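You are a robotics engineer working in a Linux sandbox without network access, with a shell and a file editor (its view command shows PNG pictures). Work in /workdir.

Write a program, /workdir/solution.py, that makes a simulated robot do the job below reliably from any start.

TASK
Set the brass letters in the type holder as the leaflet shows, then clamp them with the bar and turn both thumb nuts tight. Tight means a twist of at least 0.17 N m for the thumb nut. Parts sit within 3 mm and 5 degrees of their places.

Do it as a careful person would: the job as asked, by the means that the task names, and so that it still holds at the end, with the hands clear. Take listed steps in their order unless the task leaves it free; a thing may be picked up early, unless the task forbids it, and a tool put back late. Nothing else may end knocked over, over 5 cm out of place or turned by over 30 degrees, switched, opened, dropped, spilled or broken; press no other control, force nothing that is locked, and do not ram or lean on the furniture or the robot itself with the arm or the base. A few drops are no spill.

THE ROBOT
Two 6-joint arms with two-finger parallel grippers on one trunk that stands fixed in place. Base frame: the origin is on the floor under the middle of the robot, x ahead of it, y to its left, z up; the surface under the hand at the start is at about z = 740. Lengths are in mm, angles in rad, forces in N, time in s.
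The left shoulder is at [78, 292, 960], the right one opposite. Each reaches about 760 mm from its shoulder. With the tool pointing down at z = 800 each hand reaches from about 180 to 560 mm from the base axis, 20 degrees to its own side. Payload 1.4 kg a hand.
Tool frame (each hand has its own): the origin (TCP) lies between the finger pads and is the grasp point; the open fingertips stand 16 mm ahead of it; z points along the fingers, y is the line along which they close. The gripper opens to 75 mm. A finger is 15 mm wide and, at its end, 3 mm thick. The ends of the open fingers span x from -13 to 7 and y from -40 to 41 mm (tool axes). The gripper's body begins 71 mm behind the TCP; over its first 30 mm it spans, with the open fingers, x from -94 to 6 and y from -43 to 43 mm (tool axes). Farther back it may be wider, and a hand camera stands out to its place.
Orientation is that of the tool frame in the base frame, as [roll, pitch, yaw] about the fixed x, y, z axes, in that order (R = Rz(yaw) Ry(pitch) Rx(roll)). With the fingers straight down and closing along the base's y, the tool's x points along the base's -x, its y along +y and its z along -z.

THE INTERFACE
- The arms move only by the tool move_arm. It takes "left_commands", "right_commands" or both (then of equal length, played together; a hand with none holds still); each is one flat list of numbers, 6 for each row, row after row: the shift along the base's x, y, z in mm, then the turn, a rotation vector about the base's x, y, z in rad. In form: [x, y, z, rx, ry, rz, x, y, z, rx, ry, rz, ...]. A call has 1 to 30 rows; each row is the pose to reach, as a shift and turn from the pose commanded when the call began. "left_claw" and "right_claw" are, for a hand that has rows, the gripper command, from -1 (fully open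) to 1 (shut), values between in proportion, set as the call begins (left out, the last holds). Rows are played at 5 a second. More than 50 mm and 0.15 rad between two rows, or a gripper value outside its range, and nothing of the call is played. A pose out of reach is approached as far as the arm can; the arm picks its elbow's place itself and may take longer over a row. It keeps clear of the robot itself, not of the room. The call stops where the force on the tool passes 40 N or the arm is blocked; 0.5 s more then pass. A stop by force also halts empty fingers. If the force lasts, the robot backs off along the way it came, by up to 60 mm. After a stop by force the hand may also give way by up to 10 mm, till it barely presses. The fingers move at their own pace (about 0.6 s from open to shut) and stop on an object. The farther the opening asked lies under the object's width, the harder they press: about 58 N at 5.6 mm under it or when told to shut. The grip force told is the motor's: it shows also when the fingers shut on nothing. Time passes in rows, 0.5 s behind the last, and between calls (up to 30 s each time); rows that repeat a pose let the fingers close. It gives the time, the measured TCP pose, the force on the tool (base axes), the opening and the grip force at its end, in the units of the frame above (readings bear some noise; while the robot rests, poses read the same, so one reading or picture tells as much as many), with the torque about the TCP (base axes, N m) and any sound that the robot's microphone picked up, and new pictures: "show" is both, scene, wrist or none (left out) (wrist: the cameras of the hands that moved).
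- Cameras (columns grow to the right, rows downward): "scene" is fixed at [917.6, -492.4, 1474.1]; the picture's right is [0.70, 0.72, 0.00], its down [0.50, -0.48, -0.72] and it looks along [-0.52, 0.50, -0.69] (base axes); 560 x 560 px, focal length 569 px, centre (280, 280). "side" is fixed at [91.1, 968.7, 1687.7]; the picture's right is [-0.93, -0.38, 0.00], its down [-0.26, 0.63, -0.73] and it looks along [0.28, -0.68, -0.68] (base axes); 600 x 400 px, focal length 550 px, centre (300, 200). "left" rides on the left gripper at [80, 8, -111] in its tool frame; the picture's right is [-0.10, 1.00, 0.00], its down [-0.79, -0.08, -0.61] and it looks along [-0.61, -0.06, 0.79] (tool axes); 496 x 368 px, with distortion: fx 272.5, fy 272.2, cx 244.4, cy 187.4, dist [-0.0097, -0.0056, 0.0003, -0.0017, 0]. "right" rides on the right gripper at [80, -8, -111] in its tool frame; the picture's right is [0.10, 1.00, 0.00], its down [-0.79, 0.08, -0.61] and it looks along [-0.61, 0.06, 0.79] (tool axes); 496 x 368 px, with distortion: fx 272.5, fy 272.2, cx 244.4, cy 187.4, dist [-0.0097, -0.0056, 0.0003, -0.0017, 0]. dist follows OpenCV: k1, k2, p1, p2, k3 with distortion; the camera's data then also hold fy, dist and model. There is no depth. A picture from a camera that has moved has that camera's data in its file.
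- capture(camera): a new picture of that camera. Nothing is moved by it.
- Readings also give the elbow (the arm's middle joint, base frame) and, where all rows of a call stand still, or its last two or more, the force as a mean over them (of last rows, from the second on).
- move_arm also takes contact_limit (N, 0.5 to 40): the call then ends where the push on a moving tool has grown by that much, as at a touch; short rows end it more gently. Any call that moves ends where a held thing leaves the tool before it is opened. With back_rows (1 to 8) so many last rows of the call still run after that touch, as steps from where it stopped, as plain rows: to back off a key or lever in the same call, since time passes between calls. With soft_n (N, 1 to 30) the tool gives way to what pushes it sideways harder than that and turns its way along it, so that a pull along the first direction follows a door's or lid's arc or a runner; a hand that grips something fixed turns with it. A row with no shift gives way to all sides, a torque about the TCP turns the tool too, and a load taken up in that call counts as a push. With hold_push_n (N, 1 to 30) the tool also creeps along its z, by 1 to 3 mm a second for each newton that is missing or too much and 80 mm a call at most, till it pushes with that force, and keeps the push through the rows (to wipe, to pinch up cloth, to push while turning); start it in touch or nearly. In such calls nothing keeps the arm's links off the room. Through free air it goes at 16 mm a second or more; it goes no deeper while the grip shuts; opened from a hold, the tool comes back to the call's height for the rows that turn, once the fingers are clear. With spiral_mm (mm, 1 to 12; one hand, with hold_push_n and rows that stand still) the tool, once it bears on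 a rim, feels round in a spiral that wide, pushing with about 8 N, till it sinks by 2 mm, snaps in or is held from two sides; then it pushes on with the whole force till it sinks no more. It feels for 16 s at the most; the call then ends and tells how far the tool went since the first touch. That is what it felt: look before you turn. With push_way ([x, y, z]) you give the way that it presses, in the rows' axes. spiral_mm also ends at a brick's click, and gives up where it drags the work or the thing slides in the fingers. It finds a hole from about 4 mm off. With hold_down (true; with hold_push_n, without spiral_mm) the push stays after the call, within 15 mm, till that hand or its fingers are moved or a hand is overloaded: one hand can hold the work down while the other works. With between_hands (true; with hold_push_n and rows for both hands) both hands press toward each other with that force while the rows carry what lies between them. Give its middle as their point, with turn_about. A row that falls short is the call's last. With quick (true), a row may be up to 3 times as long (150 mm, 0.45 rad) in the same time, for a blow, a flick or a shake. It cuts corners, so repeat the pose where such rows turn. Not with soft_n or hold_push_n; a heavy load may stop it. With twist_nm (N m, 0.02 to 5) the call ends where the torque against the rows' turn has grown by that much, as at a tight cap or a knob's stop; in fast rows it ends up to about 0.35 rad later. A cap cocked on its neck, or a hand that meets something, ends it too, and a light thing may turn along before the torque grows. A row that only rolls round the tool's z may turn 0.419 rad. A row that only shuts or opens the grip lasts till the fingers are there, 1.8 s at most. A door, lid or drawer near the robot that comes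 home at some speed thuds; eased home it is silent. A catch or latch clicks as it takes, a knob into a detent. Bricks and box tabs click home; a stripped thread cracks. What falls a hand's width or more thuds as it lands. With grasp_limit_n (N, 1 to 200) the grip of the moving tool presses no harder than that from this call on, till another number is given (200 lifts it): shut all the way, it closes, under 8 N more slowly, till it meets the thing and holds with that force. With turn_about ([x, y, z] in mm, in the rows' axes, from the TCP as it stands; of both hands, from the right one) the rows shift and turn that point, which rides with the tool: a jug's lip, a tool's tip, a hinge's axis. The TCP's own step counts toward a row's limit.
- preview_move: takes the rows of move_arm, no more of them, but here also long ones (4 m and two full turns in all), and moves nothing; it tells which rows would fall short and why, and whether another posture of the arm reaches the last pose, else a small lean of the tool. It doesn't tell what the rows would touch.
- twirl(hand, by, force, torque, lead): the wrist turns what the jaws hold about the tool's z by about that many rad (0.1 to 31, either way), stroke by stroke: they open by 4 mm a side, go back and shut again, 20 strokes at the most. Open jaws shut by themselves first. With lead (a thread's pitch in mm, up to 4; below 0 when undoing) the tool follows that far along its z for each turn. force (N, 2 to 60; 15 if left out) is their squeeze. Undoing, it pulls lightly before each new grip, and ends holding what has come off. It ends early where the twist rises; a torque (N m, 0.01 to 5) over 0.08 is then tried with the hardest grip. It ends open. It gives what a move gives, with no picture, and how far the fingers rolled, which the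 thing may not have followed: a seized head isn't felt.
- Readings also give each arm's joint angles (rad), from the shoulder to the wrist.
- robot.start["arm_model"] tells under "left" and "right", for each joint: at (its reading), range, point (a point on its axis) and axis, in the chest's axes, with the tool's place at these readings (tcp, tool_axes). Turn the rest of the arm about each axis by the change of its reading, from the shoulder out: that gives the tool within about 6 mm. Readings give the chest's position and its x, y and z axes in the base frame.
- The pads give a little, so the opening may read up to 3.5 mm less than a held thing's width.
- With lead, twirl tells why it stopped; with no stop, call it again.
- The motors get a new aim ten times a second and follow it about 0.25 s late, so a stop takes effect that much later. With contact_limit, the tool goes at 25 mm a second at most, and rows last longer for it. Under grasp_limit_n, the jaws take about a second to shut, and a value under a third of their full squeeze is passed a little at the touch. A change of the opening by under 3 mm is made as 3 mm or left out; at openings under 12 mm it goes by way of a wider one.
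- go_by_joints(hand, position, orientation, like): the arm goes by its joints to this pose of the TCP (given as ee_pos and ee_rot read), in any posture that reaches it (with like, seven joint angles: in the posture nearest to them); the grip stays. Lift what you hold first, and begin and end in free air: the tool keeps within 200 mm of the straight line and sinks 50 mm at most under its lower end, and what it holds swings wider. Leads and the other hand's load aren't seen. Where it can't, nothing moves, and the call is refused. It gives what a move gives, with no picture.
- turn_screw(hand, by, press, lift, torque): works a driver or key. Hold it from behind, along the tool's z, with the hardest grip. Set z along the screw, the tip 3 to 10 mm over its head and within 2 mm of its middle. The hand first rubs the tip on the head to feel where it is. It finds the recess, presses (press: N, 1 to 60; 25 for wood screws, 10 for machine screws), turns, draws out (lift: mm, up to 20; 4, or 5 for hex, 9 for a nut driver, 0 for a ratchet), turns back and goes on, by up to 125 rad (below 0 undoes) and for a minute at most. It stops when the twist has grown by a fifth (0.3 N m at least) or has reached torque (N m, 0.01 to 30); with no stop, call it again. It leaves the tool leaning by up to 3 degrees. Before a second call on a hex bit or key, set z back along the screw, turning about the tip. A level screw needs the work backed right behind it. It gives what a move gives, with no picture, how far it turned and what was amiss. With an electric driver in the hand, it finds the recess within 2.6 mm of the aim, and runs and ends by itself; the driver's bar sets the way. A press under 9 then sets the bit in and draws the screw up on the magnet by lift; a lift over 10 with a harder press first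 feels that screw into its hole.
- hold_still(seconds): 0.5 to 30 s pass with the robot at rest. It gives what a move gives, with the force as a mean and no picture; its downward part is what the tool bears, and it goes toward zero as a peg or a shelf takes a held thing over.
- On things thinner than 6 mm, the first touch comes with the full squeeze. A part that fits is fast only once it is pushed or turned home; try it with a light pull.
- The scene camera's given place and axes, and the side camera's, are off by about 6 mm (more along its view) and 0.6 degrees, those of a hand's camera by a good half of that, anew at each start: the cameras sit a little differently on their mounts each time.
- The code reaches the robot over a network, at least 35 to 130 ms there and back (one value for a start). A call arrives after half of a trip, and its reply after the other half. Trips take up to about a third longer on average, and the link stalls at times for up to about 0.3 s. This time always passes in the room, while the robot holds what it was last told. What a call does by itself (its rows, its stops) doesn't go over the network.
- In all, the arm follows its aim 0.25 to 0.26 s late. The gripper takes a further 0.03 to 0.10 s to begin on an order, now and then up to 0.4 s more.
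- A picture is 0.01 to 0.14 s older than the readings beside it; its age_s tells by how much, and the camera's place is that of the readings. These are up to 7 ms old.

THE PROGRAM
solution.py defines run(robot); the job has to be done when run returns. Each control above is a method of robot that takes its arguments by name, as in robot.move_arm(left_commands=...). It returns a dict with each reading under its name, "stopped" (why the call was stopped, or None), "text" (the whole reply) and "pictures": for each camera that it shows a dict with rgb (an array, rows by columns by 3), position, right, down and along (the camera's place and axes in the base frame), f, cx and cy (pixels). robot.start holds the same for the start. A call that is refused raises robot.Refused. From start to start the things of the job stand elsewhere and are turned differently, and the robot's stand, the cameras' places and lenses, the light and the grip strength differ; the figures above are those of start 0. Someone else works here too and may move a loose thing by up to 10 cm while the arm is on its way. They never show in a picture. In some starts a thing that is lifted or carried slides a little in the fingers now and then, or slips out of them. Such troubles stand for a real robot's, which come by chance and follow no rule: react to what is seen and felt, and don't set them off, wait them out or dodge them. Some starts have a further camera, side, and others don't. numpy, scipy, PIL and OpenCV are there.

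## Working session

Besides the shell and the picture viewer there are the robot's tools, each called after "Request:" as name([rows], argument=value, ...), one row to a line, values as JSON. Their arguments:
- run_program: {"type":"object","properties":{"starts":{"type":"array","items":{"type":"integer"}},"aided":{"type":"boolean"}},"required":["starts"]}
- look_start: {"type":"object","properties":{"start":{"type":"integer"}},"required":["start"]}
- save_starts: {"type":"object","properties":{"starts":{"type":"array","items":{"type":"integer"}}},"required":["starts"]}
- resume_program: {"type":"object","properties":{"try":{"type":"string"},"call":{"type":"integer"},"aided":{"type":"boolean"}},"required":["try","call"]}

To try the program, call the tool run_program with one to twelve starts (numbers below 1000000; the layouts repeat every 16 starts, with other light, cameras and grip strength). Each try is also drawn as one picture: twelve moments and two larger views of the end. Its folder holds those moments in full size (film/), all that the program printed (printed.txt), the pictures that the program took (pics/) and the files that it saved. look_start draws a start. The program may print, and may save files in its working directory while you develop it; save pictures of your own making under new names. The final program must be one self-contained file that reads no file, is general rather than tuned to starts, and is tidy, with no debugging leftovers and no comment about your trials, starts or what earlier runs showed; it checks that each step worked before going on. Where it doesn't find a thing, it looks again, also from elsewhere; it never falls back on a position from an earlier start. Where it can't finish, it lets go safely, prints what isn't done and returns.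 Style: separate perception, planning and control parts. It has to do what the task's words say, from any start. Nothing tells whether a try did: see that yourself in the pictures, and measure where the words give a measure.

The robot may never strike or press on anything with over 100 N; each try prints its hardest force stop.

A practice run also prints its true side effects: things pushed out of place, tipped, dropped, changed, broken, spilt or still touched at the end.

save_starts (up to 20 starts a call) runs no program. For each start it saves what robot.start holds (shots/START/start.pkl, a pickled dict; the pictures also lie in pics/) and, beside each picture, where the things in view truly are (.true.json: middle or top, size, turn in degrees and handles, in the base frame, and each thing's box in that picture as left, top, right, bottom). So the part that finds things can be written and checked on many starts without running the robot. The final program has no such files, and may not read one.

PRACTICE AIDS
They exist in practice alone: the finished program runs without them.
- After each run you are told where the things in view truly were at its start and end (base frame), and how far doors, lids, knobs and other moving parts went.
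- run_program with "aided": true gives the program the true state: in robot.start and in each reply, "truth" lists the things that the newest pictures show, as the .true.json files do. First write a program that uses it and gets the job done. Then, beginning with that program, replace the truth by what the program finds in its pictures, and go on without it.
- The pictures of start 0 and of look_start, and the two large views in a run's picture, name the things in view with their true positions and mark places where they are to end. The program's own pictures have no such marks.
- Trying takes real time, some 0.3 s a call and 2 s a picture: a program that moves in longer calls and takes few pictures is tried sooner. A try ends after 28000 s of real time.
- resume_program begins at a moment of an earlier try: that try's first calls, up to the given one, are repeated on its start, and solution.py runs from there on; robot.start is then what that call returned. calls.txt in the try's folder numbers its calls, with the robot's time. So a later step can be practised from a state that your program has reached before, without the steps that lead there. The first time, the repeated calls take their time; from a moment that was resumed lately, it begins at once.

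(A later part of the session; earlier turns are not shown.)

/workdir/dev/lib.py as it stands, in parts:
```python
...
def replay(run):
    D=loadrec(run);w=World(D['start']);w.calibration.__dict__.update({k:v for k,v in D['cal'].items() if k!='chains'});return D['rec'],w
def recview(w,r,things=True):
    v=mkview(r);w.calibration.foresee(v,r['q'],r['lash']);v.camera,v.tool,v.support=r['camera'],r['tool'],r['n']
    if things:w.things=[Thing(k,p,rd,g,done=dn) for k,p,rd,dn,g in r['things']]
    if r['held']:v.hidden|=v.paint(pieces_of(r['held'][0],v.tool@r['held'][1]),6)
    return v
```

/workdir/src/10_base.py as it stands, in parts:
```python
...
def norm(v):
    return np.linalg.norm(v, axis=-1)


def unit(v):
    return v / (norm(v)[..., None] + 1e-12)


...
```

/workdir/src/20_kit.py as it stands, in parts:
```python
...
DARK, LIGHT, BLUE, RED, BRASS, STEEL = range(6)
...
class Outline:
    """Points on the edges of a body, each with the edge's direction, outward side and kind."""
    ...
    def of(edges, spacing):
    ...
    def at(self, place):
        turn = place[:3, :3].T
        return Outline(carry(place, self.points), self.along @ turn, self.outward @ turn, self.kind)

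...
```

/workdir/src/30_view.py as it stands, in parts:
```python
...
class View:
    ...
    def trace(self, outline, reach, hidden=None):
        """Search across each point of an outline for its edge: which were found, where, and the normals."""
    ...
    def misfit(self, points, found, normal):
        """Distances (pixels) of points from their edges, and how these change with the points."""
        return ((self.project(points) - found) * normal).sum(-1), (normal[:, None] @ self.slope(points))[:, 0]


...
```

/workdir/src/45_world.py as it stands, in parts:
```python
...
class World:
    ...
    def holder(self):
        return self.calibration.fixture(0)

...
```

View /tmp/a.png

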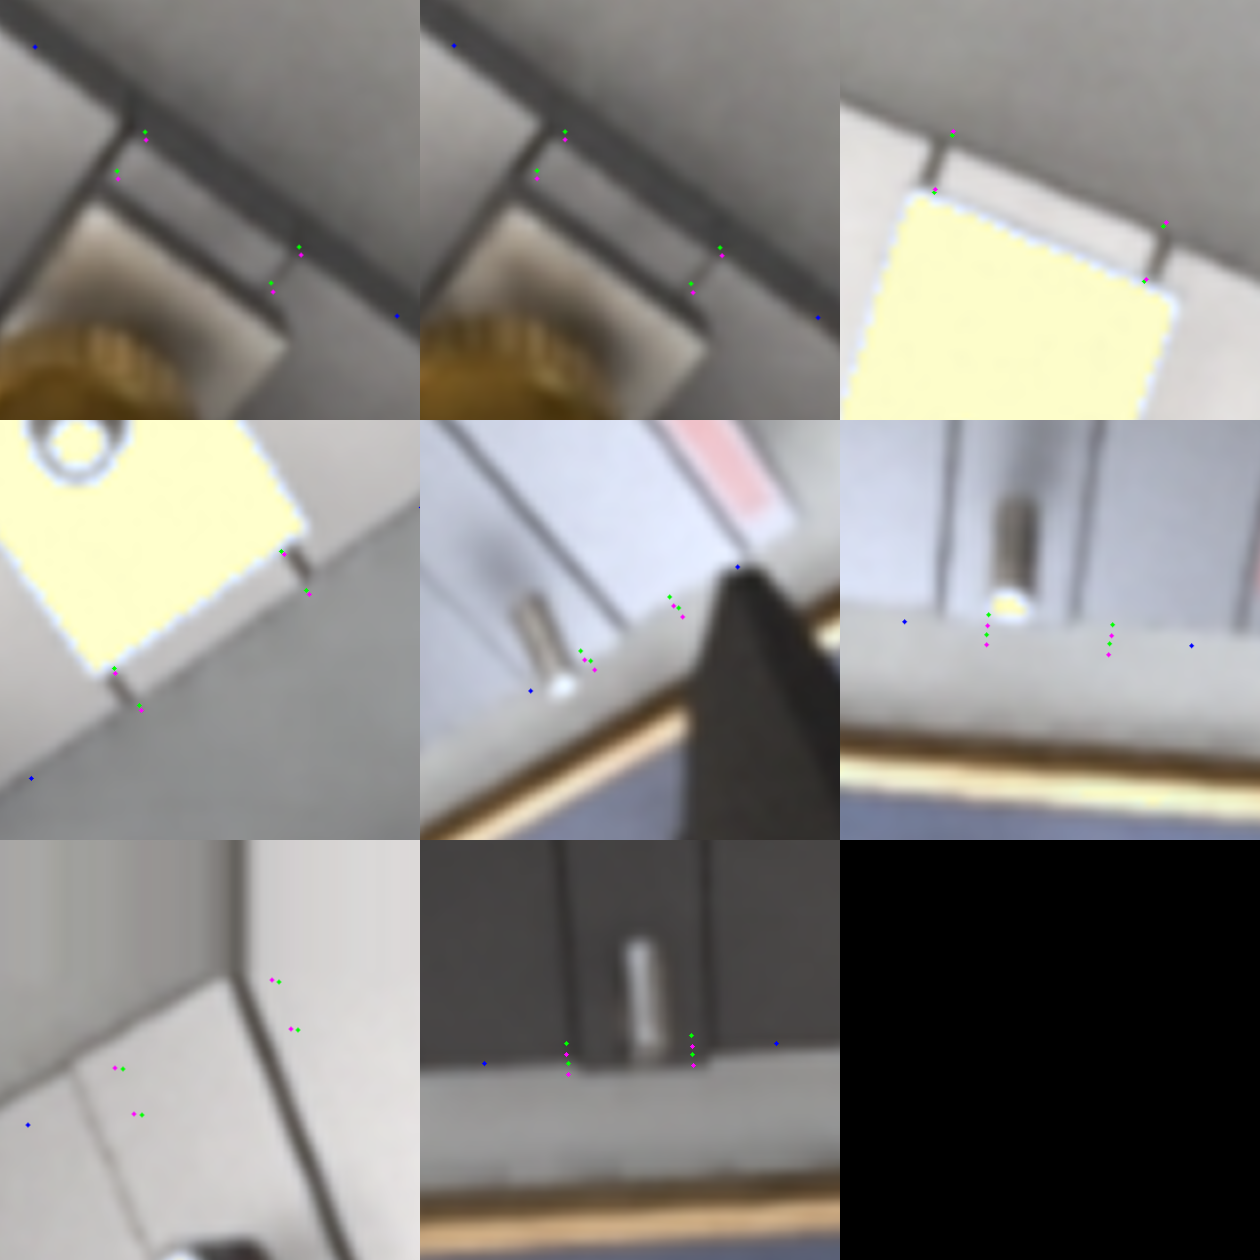

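```bash
cd /workdir && ls runs | tail -15; for r in runs/018_start*; do echo $r; grep -A11 "^  seat" $r/printed.txt | grep -v "look #" | cut -c1-90 | tail -90 | head -75; done
```

```text
016_start12
016_start2
016_start3
016_start7
017_start2
017_start3
017_start7
018_start2
018_start3
019_start1
019_start7
020_start1
021_start1
022_start7
023_start7
runs/018_start2
--
  seat L  [t2637 c1428]
       go      [ 1.   9.2 10.5] [ -5.1 -10.7   0.5] F[-0.2 -0.3 -0.8]
       go      [ 0.4 -1.7 13. ] [ -5.4 -10.8  -0. ] F[-2.   1.9 -1.1]
       press   [ 0.7 -1.   8.3] [ -5.  -10.3  -0.1] F[ 2.6  1.3 -0.6]
       go      [ 0.9 -1.1  6.6] [ -4.9 -10.3  -0.1] F[2.1 1.3 0.8]
       go      [ 0.3 -1.1  0.4] [-3.6 -3.4  0.1] F[-2.7  2.2 -0.2]
       go      [ 0.4 -1.2  0.2] [-2.1 -1.1  0. ] F[-2.   2.3 -0.1]
       press   [ 1.2 -1.1 -0.6] [-2.5 -0.6  0.2] F[1.  2.3 2.8]
     stands L None 0.90 [0.3 1.9] 1.3
--
  seat A  [t2708 c1465]
       go      [ 0.6  4.4 12.8] [  0.2 -10.2  -0.1] F[-0.9 -0.2 -1.2]
       go      [5.8 5.6 8.2] [  0.4 -10.8  -0.1] F[1.7 0.6 0.8]
       go      [-0.1  5.8 -1.4] [ 0.4 -2.5  0.1] F[-0.6 -0.1 -1.2]
       go      [-0.  -3.3 -1.6] [ 0.2 -0.2 -0.3] F[-1.3  1.6 -2. ]
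       press   [-1.5 -3.6 -3. ] [-0.3  0.6 -0.2] F[1.4 2.1 1.7]
     stands A True 0.95 [-0.9 -0.1] 0.2
  pick T!(359,-3,755) left w18 cost 1.5 last  [t2743 c1481]
  seat T  [t2770 c1494]
       go      [ 6.5  4.6 18.5] [ -1.2 -10.7   0.4] F[ 1.4 -0.1 -0.5]
       go      [1.9 3.5 8.7] [ -1.1 -10.1  -0.2] F[-0.3  0.4  1.7]
       go      [-0.1  4.3 -0.3] [-0.4 -2.6 -0. ] F[ 1.1 -0.9  0.5]
       go      [-2.  -3.5  3.8] [-0.9 -0.5 -0.2] F[-3.5  2.7 -1.1]
       press   [-3.  -3.8 -0.9] [-1.1  0.1 -0.4] F[-0.4  2.8  0.4]
     stands T None 0.95 [-0.5  1.8] 1.2
     stands T True 0.99 [-0.7 -1.3] -0.1
--
  seat E  [t2829 c1524]
       go      [ 3.3  2.8 15. ] [ -0.6 -10.   -0.3] F[-0.9 -0.4 -1. ]
       go      [3.3 3.3 8.6] [ -0.3 -10.2  -0.2] F[-0.9 -0.6  0.5]
       go      [-0.9  7.1  0.5] [ 0.3 -2.4  0.2] F[-0.8  0.4 -1.4]
       go      [ 0.1 -2.8  1.1] [-0.1 -0.  -0.2] F[-1.   2.  -1.1]
       press   [-2.  -3.2 -1.9] [-0.3  0.6 -0.3] F[-1.1  1.6 -0.6]
     stands E True 0.98 [-0.7 -1.5] 0.1
  pick L!(413,57,755) left w18 cost 1.5 last  [t2857 c1539]
  seat L  [t2883 c1552]
       go      [ 0.2  5.4 16.9] [ -0.1 -10.   -0.2] F[-0.4 -1.5 -0.9]
       go      [ 7.   5.9 11.9] [ -0.2 -11.1   0.5] F[ 0.3  0.6 -0.2]
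       go      [0.1 2.9 2.4] [-0.5 -2.9 -0.1] F[ 0.5  0.3 -0.9]
       go      [-1.1 -2.4  3.6] [-0.3 -0.5 -0.2] F[-0.8  2.  -0.6]
       press   [-1.8 -2.2 -1.2] [-0.3 -0.1 -0.3] F[2.1 1.5 0.2]
     stands L None 0.98 [-0.4  1.2] -0.2
     stands L True 0.99 [-0.3 -0.4] 0.2
--
  seat I  [t2952 c1595]
       go      [ 0.   5.2 16. ] [ -0.3 -10.1   0. ] F[-0.7  0.6 -1.7]
       go      [2.8 2.4 9.2] [ -0.4 -10.3   0. ] F[ 0.6 -0.1 -0.9]
       go      [-0.6  3.1  1.5] [-0.2 -3.  -0.1] F[-0.9  0.   0.4]
       go      [-1.4 -3.5  4.5] [-0.2 -0.2 -0. ] F[-0.8  3.6  0.3]
       press   [-2.4 -3.3 -2.2] [-0.3  0.4 -0.3] F[3.8 1.7 0.9]
     stands I None 0.97 [-0.6  0.8] -0.0
     stands I True 0.99 [-0.5 -0.7] -0.1
--
  seat E  [t3031 c1640]
       go      [ 1.5  6.3 14.2] [ 0.4 -9.9  0.1] F[-1.6  0.3 -1.4]
       go      [4.6 5.1 8.1] [  0.1 -10.3   0.1] F[-0.5 -0.4 -0.1]
       go      [-0.6  2.9 -0.2] [-0.  -2.5 -0.1] F[-1.9  2.  -0.2]
       go      [-0.8 -4.1  2.7] [-0.2 -0.2 -0.1] F[-0.9  1.9 -1.4]
       press   [-2.5 -4.1 -2.3] [-0.6  0.3 -0.2] F[2.1 0.9 0.4]
     stands E True 0.96 [-0.6  0.9] 0.1
  pick R(396,-458,755) right w20 cost 2.4   [t3059 c1655]
--
  seat R  [t3221 c1738]
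       go      [ 2.8  1.8 13.7] [ -3.3 -10.2  -0.4] F[-1.2 -1.3 -1.6]
       go      [-0.1 -4.9  9.8] [-3.6 -9.2 -0.3] F[ 1.2  4.7 -0.7]
       press   [ 0.2 -4.1  9.6] [-3.5 -9.3 -0.3] F[ 1.4  2.6 -2.4]
       go      [ 0.8 -3.9  8.3] [-3.4 -9.6 -0.5] F[ 1.2  2.3 -1. ]
       go      [-0.9 -3.5  0.2] [-1.8 -2.1 -0.3] F[-1.5  1.3 -1.1]
       go      [-0.7 -4.4  0.2] [-0.2  0.2 -0.2] F[ 3.4  4.7 -0.4]
       press   [-1.8 -3.8 -2.3] [-0.5  0.3 -0.2] F[2.2 2.1 0.7]
     stands R True 0.98 [-0.5 -1.7] -0.2
--
  seat O  [t3553 c1906]
       go      [ 1.3  3.3 13.2] [-0.3 -9.6 -0.2] F[-0.3  0.3 -0.9]
runs/018_start3
     stands R True 0.99 [0.8 0.7] -0.3
  pick A!(306,259,763) left w18 cost 1.2 last  [t306 c183]
  seat A  [t329 c194]
       go      [ 0.6  5.5 14.4] [ 0.2 -9.6 -0. ] F[ 0.7  0.3 -1.1]
       go      [2.6 4.9 6.8] [  0.1 -10.    0. ] F[ 0.  -0.3 -1.1]
       go      [0.  2.  0.8] [-0.2 -2.6 -0.3] F[ 1.6 -0.2 -0.6]
       go      [-0.6 -4.5  2.6] [-0.3 -0.3 -0.3] F[-0.4  2.6 -0.8]
       press   [ 0.5 -4.6 -1.4] [-0.5 -0.3 -0.3] F[ 0.4  1.5 -0.3]
     stands A True 0.96 [0.8 0.1] 0.5
  pick V!(181,-247,755) right w18 cost 2.4   [t353 c208]
--
  seat V  [t403 c237]
       go      [ 2.2  5.  16. ] [-0.2 -9.7 -0.1] F[ 0.8 -1.3 -0.8]
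       go      [4.  5.7 6.3] [ 0.1 -9.9  0.1] F[-0.8 -0.3 -0.9]
       go      [-1.9  6.5 -0.7] [-0.  -2.1  0.3] F[-0.9 -1.4 -1.4]
       go      [-1.3  2.5  0.4] [ 0.4  0.2 -0.1] F[-0.7  1.7 -1.3]
       press   [ 0.4  2.3 -3.9] [ 0.4  0.  -0.3] F[-0.7  1.6 -1.4]
     stands V True 0.99 [ 0.8 -0.1] -1.1
  pick E(378,354,763) left w18 cost 1.3 last  [t426 c250]
  seat E  [t447 c262]
       go      [ 0.5  6.4 15.6] [ 0.3 -9.7  0.1] F[ 1.1  0.3 -0.7]
       go      [1.4 6.2 6.3] [  0.5 -10.    0.1] F[-0.2  0.2 -1.1]
       go      [0.7 2.6 0.4] [ 0.2 -2.9 -0.2] F[-0.5  0.3 -0.7]
       go      [-1.  -3.2  2. ] [ 0.  -0.2 -0.5] F[-0.7  2.6 -0.7]
       press   [ 0.6 -3.1 -0.8] [-0.2 -0.3 -0.3] F[-0.8  2.3  0.1]
     stands E True 0.88 [0.9 0.2] -0.5
  pick L!(285,210,763) left w18 cost 1.3 last  [t471 c276]
  seat L  [t484 c284]
       go      [ 2.6  6.4 16.5] [ -2.7 -10.1   0.1] F[-0.6 -0.3 -0.6]
       go      [ 4.  -3.7 17.3] [ -3.6 -10.6  -0.1] F[-0.3  2.9 -1.2]
       press   [ 3.7 -3.  14.6] [ -3.3 -10.4  -0.3] F[ 0.1  1.3 -0.9]
       go      [ 3.5 -2.8  8.8] [ -3.3 -10.5  -0.2] F[-0.7  1.5  0.6]
       go      [ 0.  -2.6  1.5] [-1.8 -2.7 -0.3] F[ 0.5  2.3 -0.4]
       go      [ 0.2 -2.9  1.7] [-0.3 -0.4 -0.3] F[-2.   4.1 -1.5]
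       press   [ 1.2 -3.  -1. ] [-0.4 -0.3 -0.3] F[0.1 2.4 0.3]
     stands L True 0.96 [1.  0.6] -0.7
--
  seat A  [t561 c329]
       go      [ 2.9  7.4 16.3] [ 0.  -9.8  0.1] F[ 0.1  0.3 -1.2]
       go      [3.3 6.  7.4] [  0.2 -10.    0. ] F[-0.2 -1.  -1. ]
       go      [-1.4  7.2  0.9] [ 0.1 -2.1  0.4] F[ 0.1  1.  -0.8]
       go      [-1.6 -0.8  2.1] [-0.3  0.4  0.1] F[ 0.9  3.1 -0.6]
       press   [-2.2 -0.4 -3.1] [-0.3  0.4  0.2] F[ 1.6  3.6 -1. ]
     stands A True 0.98 [-0.6  0.6] 0.2
  pick T!(181,-296,755) right w19 cost 2.4   [t585 c343]
--
  seat T  [t623 c368]
       go      [ 2.6  6.7 17.1] [  0.1 -10.    0.1] F[-0.8 -0.1 -0.2]
       go      [2.6 3.9 6.7] [-0.  -9.8  0. ] F[-1.4 -0.4 -1.6]
       go      [-1.4  5.1  0.8] [ 0.  -2.1  0.3] F[ 0.4 -0.2 -1.2]
       go      [-1.5 -1.1  1.4] [-0.1  0.2 -0.1] F[-1.3  2.5 -0.9]
       press   [-2.2 -0.6 -3. ] [-0.3  0.5 -0.3] F[ 2.3  3.  -1.4]
     stands T True 0.98 [-0.8 -0.3] 0.1
  pick E(546,245,755) left w18 cost 1.3 last  [t652 c383]
  seat E  [t675 c395]
       go      [ 2.3  6.4 15.4] [  0.3 -10.    0.2] F[-1.   0.9 -0.6]
       go      [2.4 5.1 9.3] [  0.2 -10.1  -0. ] F[-0.7  0.8  0.1]
       go      [-1.4  3.9  0.8] [ 0.1 -2.2  0. ] F[ 0.7 -0.2 -0.5]
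       go      [-1.7 -3.3  3.6] [-0.3 -0.1 -0.3] F[-0.6  3.2 -0.5]
       press   [-3.2 -3.1 -0.2] [-0.3  0.4 -0.4] F[1.8 2.3 0.3]
     stands E True 0.94 [-0.8  0.1] -0.6
  pick L!(212,227,763) left w18 cost 1.8 last  [t701 c409]
  seat L  [t713 c417]
       go      [ 2.2  6.2 15.6] [ 0.2 -9.9  0.2] F[-0.7  1.3 -0.1]
       go      [2.1 5.7 6.1] [ 0.4 -9.9 -0.1] F[-0.7  0.2  0.1]
       go      [-1.7  3.1 -0.1] [ 0.1 -2.  -0.1] F[ 0.4 -0.1 -0.9]
       go      [-1.7 -3.3  1.1] [ 0.1 -0.  -0.4] F[ 0.6  0.4 -1.5]
       press   [-3.1 -3.4 -1.4] [-0.3  0.3 -0.1] F[1.1 2.  0.3]
     stands L True 0.98 [-0.5 -0.7] -0.3
  inspect lump?(574,184,753)  [t735 c430]
--
  seat I  [t802 c464]
       go      [ 3.6 13.7 23.1] [  1.5 -10.2   0.3] F[ 0.9  0.5 -0.6]
       go      [ 4.1  3.9 12.7] [ -0.4 -10.4  -0.2] F[0.1 0.4 4. ]
       go      [ 1.9  6.2 11. ] [ 0.4 -3.1  0.1] F[-1.3 -1.7  3.9]
```

```bash
cd /workdir && cat > k1.py <<'E'
from dev.lib import *
import sys
for run in sys.argv[1:]:
    R,w=replay('runs/'+run)
    for name,(x,z,y0,y1,o,kind) in dict(spine_p=(8.5,18,-60,60,1,LIGHT),spine_m=(-8.5,18,-60,60,-1,LIGHT),rail_p=(32.3,16,-60,60,-1,LIGHT),rail_m=(-32.3,16,-60,60,1,LIGHT)).items():
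        A=[]
        for r in R[16:]:
            if 'camera' not in r or r['n']<100 or any(t[3] for t in r['things']):continue
            v=recview(w,r,False);ol=Outline.of([((x,y0,z),(x,y1,z),o*X,kind)],3).at(w.holder)
            facing=(unit(v.eye-ol.points.mean(0))@(w.holder[:3,0]*o))
            g,f,n=v.trace(ol,2.5)
            if g.sum()<8 or norm(ol.points.mean(0)-v.eye)>400 or facing<0.15:continue
            res,sl=v.misfit(ol.points[g],f[g],n[g]);s=np.median(sl@w.holder[:3,:3],0)
            A.append((facing,z-np.median(res)/s[2]))
        print(run,name,' '.join('(f%.2f z%.1f)'%a for a in sorted(A)[-9:]))
E
OMP_NUM_THREADS=1 python k1.py 019_start7 018_start3 018_start2 019_start1 021_start1 016_start12
```

```text
019_start7 spine_p 
019_start7 spine_m (f0.22 z18.1) (f0.30 z16.6) (f0.30 z16.8) (f0.49 z16.8) (f0.54 z17.1)
019_start7 rail_p (f0.19 z17.8) (f0.22 z16.2) (f0.36 z16.1) (f0.40 z16.4) (f0.40 z16.6)
019_start7 rail_m (f0.18 z17.1) (f0.22 z16.2)
018_start3 spine_p 
018_start3 spine_m (f0.17 z16.4) (f0.26 z17.1) (f0.28 z17.1) (f0.50 z17.0) (f0.50 z17.0)
018_start3 rail_p (f0.17 z19.2) (f0.19 z19.0) (f0.28 z16.9) (f0.37 z17.0) (f0.41 z16.8) (f0.63 z16.0) (f0.63 z16.1)
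018_start3 rail_m (f0.23 z16.0) (f0.27 z15.9) (f0.34 z15.8)
018_start2 spine_p 
018_start2 spine_m (f0.43 z16.9) (f0.46 z16.9) (f0.48 z16.8) (f0.49 z16.7) (f0.67 z17.1) (f0.69 z17.1) (f0.69 z17.2) (f0.71 z17.0) (f0.90 z16.8)
018_start2 rail_p (f0.51 z16.0) (f0.55 z16.0) (f0.58 z16.0) (f0.64 z16.0) (f0.75 z15.7) (f0.75 z15.7) (f0.75 z15.8) (f0.76 z15.9) (f0.91 z15.2)
018_start2 rail_m (f0.20 z16.9) (f0.21 z16.1) (f0.25 z16.1)
019_start1 spine_p 
019_start1 spine_m (f0.17 z16.3) (f0.19 z17.0) (f0.49 z16.7) (f0.50 z16.9)
019_start1 rail_p (f0.18 z17.2) (f0.28 z16.7) (f0.30 z17.1)
019_start1 rail_m 
021_start1 spine_p 
021_start1 spine_m 
021_start1 rail_p 
021_start1 rail_m Traceback (most recent call last):
  File "/workdir/k1.py", line 4, in <module>
    R,w=replay('runs/'+run)
        ~~~~~~^^^^^^^^^^^^^
  File "/workdir/dev/lib.py", line 47, in replay
    D=loadrec(run);w=World(D['start']);w.calibration.__dict__.update({k:v for k,v in D['cal'].items() if k!='chains'});return D['rec'],w
  File "/workdir/dev/lib.py", line 16, in loadrec
    D=pickle.load(open(path+'/rec.pkl','rb'));return D
                  ~~~~^^^^^^^^^^^^^^^^^^^^^^
FileNotFoundError: [Errno 2] No such file or directory: 'runs/016_start12/rec.pkl'
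```

```bash
cd /workdir; grep -n "SPINE" src/*.py; cat dev/ed.py; cat src/50_space.py src/55_route.py; sed -n 1,30p src/10_base.py
```

```text
src/20_kit.py:13:FLOOR, RAIL, SPINE, STUD_TOP = 8.0, 16.0, 17.0, 37.0
src/20_kit.py:70:        edges.append(((inner, -half, SPINE), (inner, half, SPINE), s * X, LIGHT))
src/25_shape.py:113:CLAMPED = SPINE + BAR_HEIGHT  # the height of a nut that is home
src/45_world.py:62:            solids.append(box(self.holder, (-HOLDER_HALF[0], -HOLDER_HALF[1], 0), (*HOLDER_HALF, SPINE)))
src/45_world.py:299:                for heights in grid(*[(SPINE, STUD_TOP)] * 2) for holes in (STUDS, self.holes(bar))]
src/45_world.py:304:        for height in (SPINE, STUD_TOP):
src/60_grasp.py:224:    hole, goal = STUDS[end], world.holder @ pose(SPINE * Z)
src/90_job.py:150:        ends = [end for end, hole in enumerate(world.holes(bar)) if hole[2] > SPINE + 1]
src/90_job.py:155:            bar.pose, bar.done, self.proofed = world.holder @ pose(SPINE * Z), True, False
def sub(p,a,b,n=1):
    p='/workdir/'+p;s=open(p).read()
    if s.count(a)<1 or (n and s.count(a)!=n):print('FAILED sub',p,repr(a[:70]),s.count(a));return
    open(p,'w').write(s.replace(a,b))
def between(p,a,b,new):
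    p='/workdir/'+p;s=open(p).read()
    try:i=s.index(a);j=s.index(b,i+1) if b else len(s)
    except ValueError:print('FAILED between',p,a,b);return
    open(p,'w').write(s[:i]+new+s[j:])
# ======================================================================================
# Planning: free space
# ======================================================================================

CRUISE = TABLE + 62  # above this height nothing loose stands on the table


def box(place, low, high):
    """A box given by its extent in a frame: pose of its middle and half sizes."""
    low, high = np.array(low, float), np.array(high, float)
    return place @ pose((low + high) / 2), (high - low) / 2


def corners(solid):
    return carry(solid[0], grid([-1, 1], [-1, 1], [-1, 1]) * solid[1])


def depth_in(points, solid):
    """Signed distance of points from a box."""
    over = abs((points - solid[0][:3, 3]) @ solid[0][:3, :3]) - solid[1]
    return norm(np.maximum(over, 0)) + np.minimum(over.max(-1), 0)


def hand_points(opening):
    """Balls (x, y, z, radius; tool frame) that stand for the fingers, the gripper and the camera."""
    balls = []
    for z in (15, 12, 9, 6, 3, 0, -5, -10, -22, -36, -50, -62):
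        far, thick = np.interp(z, *FLARE) + 1, np.interp(z, (-62, -36, -10, 15), (30, 15, 8, 2))
        xs = np.linspace(6, far, int((6 - far) / 14) + 2)
        for y in {opening / 2 + 1, opening / 2 + thick - 1}:
            balls.append(grid(xs, [-y, y], [z], [1 if z > -20 else 3]))
    balls.append(grid(np.linspace(-86, -2, 5), np.linspace(-36, 36, 4), [-80], [10]))
    balls.append(grid([-44], [0], [-115, -145, -175], [33]))
    balls.append(grid(np.linspace(0, 66, 5), [0], [-126], [9]))
    balls.append([[87, 0, -120, 22]])
    return np.vstack(balls)


class Space:
    """The obstacles round the hands, as boxes."""

    def __init__(self, solids):
        self.solids = list(solids)

    def distances(self, tools, balls, up_to=30.0):
        """For each tool pose, the distance of each of these balls from the nearest obstacle."""
        tools = np.asarray(tools)
        points = carry(tools.reshape(-1, 4, 4), balls[:, :3]).reshape(-1, 3)
        radius = np.tile(balls[:, 3], len(points) // len(balls))
        least = np.minimum(points[:, 2] - TABLE - radius, up_to)
        low = np.flatnonzero(points[:, 2] - radius < CRUISE + up_to)
        for solid in self.solids:
            span = corners(solid)
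            near = low if span[:, 2].max() < CRUISE else np.arange(len(points))
            for axis in range(3):
                apart = abs(points[near, axis] - solid[0][axis, 3]) - radius[near]
                near = near[apart < np.ptp(span[:, axis]) / 2 + up_to]
            least[near] = np.minimum(least[near], depth_in(points[near], solid) - radius[near])
        return least.reshape(*tools.shape[:-2], len(balls))

    def clearance(self, tools, balls):
        return self.distances(tools, balls).min(-1)

    def room(self, tools, opening):
        """The clearance of a hand at work; its body is to keep farther off than its fingertips."""
        balls = hand_points(opening)
        return (self.distances(tools, balls, 18.0) - 6.0 * (balls[:, 2] < -15)).min(-1)


def robot_solids(chains):
    """The plate that carries the arms, and the arms' feet."""
    solids = [box(np.eye(4), (-150, -440, 794), (157, 440, 859))]
    for chain in chains.values():
        for turn in (0, 45 * DEG):
            solids.append(box(pose(chain.base, turn * Z), (-48, -48, -100), (48, 48, 120)))
    return solids


def leaflet_solids(holder):
    """The leaflet stands behind the holder and leans away from it."""
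    return [box(holder @ pose((146, 0, 0), 30 * DEG * Y), (0, -255, -20), (200, 180, 320))]


def joint_line(a, b, step=0.085):
    """Joint path from a to b that starts and ends gently."""
    count = int(np.max(abs(b - a) * [1.3, 1.3, 1.1, 0.8, 0.8, 0.7]) / step * 1.3) + 3
    t = np.arange(1, count + 1) / count
    return a + np.outer(0.4 * t + 0.6 * t * t * (3 - 2 * t), b - a)


def plan_route(calibration, side, space, balls, start, goal):
    """Joint paths from start to goal that keep clear of everything, the best first."""
    chain = calibration.chains[side]
    ends = calibration.tool(side, np.array([start, goal]))
    ways = [[]]
    for shift in ((0, 0, 35), (0, 0, 80), (45, 0, 30), (80, 0, 70)):
        lifted = calibration.joints(side, shifted(ends, shift))
        lifted = [q for q in lifted if chain.slack(q) > 0.03]
        ways += [[q] for q in lifted] + [lifted]
    for azimuth in (start[0], (start[0] + goal[0]) / 2, goal[0]):
        middle = np.array([azimuth, 0.15, 1.65, 1.15, 0, (start[5] + goal[5]) / 2])
        ways += [way[:1] + [middle] + way[1:] for way in ways[:13:3]]
    needed = min(14.0, space.clearance(ends, balls).min() - 0.5)
    for way in ways:
        stops = [start, *way, goal]
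        path = np.vstack([joint_line(a, b) for a, b in zip(stops, stops[1:])])
        tools = calibration.tool(side, path)
        from_ends = norm(tools[:, None, :3, 3] - ends[:, :3, 3]).min(1)
        if (space.clearance(tools, balls) >= np.minimum(needed + 0.25 * np.maximum(from_ends - 15, 0), 16.0)).all():
            yield path


def plan_vantage(calibration, side, space, balls, q, target, distance, sight=-Z, yaw=None):
    """Joint angles from which the camera sees a target well, looking along `sight` if it can; best first."""
    chain, mount = calibration.chains[side], calibration.mount(side)
    yaws, pitches, rolls = (grid(np.arange(-180, 180, 15), np.arange(-45, 46, 10), np.arange(-45, 46, 15)) * DEG).T
    tools = pointing_down((0, 0, 0), yaws, pitches) @ spin(X, rolls)
    ray = unit(np.array([-0.33, 0, 1]))
    tools[:, :3, 3] = target - tools[:, :3, :3] @ (mount[:3, 3] + distance * ray)
    joints = calibration.joints(side, tools)
    cost = np.arccos(np.clip(tools[:, :3, :3] @ ray @ sight, -1, 1)) + 0.06 * np.nan_to_num(norm(joints - q))
    if yaw is not None:
        cost += 0.5 * abs(np.angle(np.exp(1j * (yaws - yaw))))
    order = [k for k in np.argsort(cost) if chain.slack(joints[k]) > 0.1 and joints[k, 2] > 0.55][:150]
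    if not order:
        return []
    low = (carry(tools[order], balls[:, :3])[..., 2] - balls[:, 3]).min(1)
    beam = np.c_[mount[:3, 3] + np.outer(np.arange(20, distance - 45, 10), ray), np.zeros(len(np.arange(20, distance - 45, 10)))]
    clear = (space.clearance(tools[order], balls) > 15) & (space.clearance(tools[order], beam) > 6)
    return joints[order][clear & (low > CRUISE - 8)]


"""Sets the brass letters in the type holder, lays the clamp bar and tightens both thumb nuts.

Parts: geometry and knowledge of the kit, perception, planning, control, and the job itself.
Lengths are in mm, angles in rad, forces in N. Poses are 4 x 4 matrices in the base frame.
"""
from copy import copy
from dataclasses import dataclass, field, replace
from functools import lru_cache

import cv2
import numpy as np
from scipy.ndimage import map_coordinates
from scipy.spatial.transform import Rotation

# ======================================================================================
# Geometry
# ======================================================================================

DEG = np.pi / 180
X, Y, Z = np.eye(3)


def pose(at=(0, 0, 0), turn=(0, 0, 0)):
    """Pose (or a stack of poses) from a position and a rotation vector."""
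    at, turn = np.broadcast_arrays(np.asarray(at, float), np.asarray(turn, float))
    out = np.zeros(at.shape[:-1] + (4, 4))
    out[..., :3, :3] = Rotation.from_rotvec(turn.reshape(-1, 3).copy()).as_matrix().reshape(at.shape + (3,))
    out[..., :3, 3] = at
    out[..., 3, 3] = 1
    return out
```

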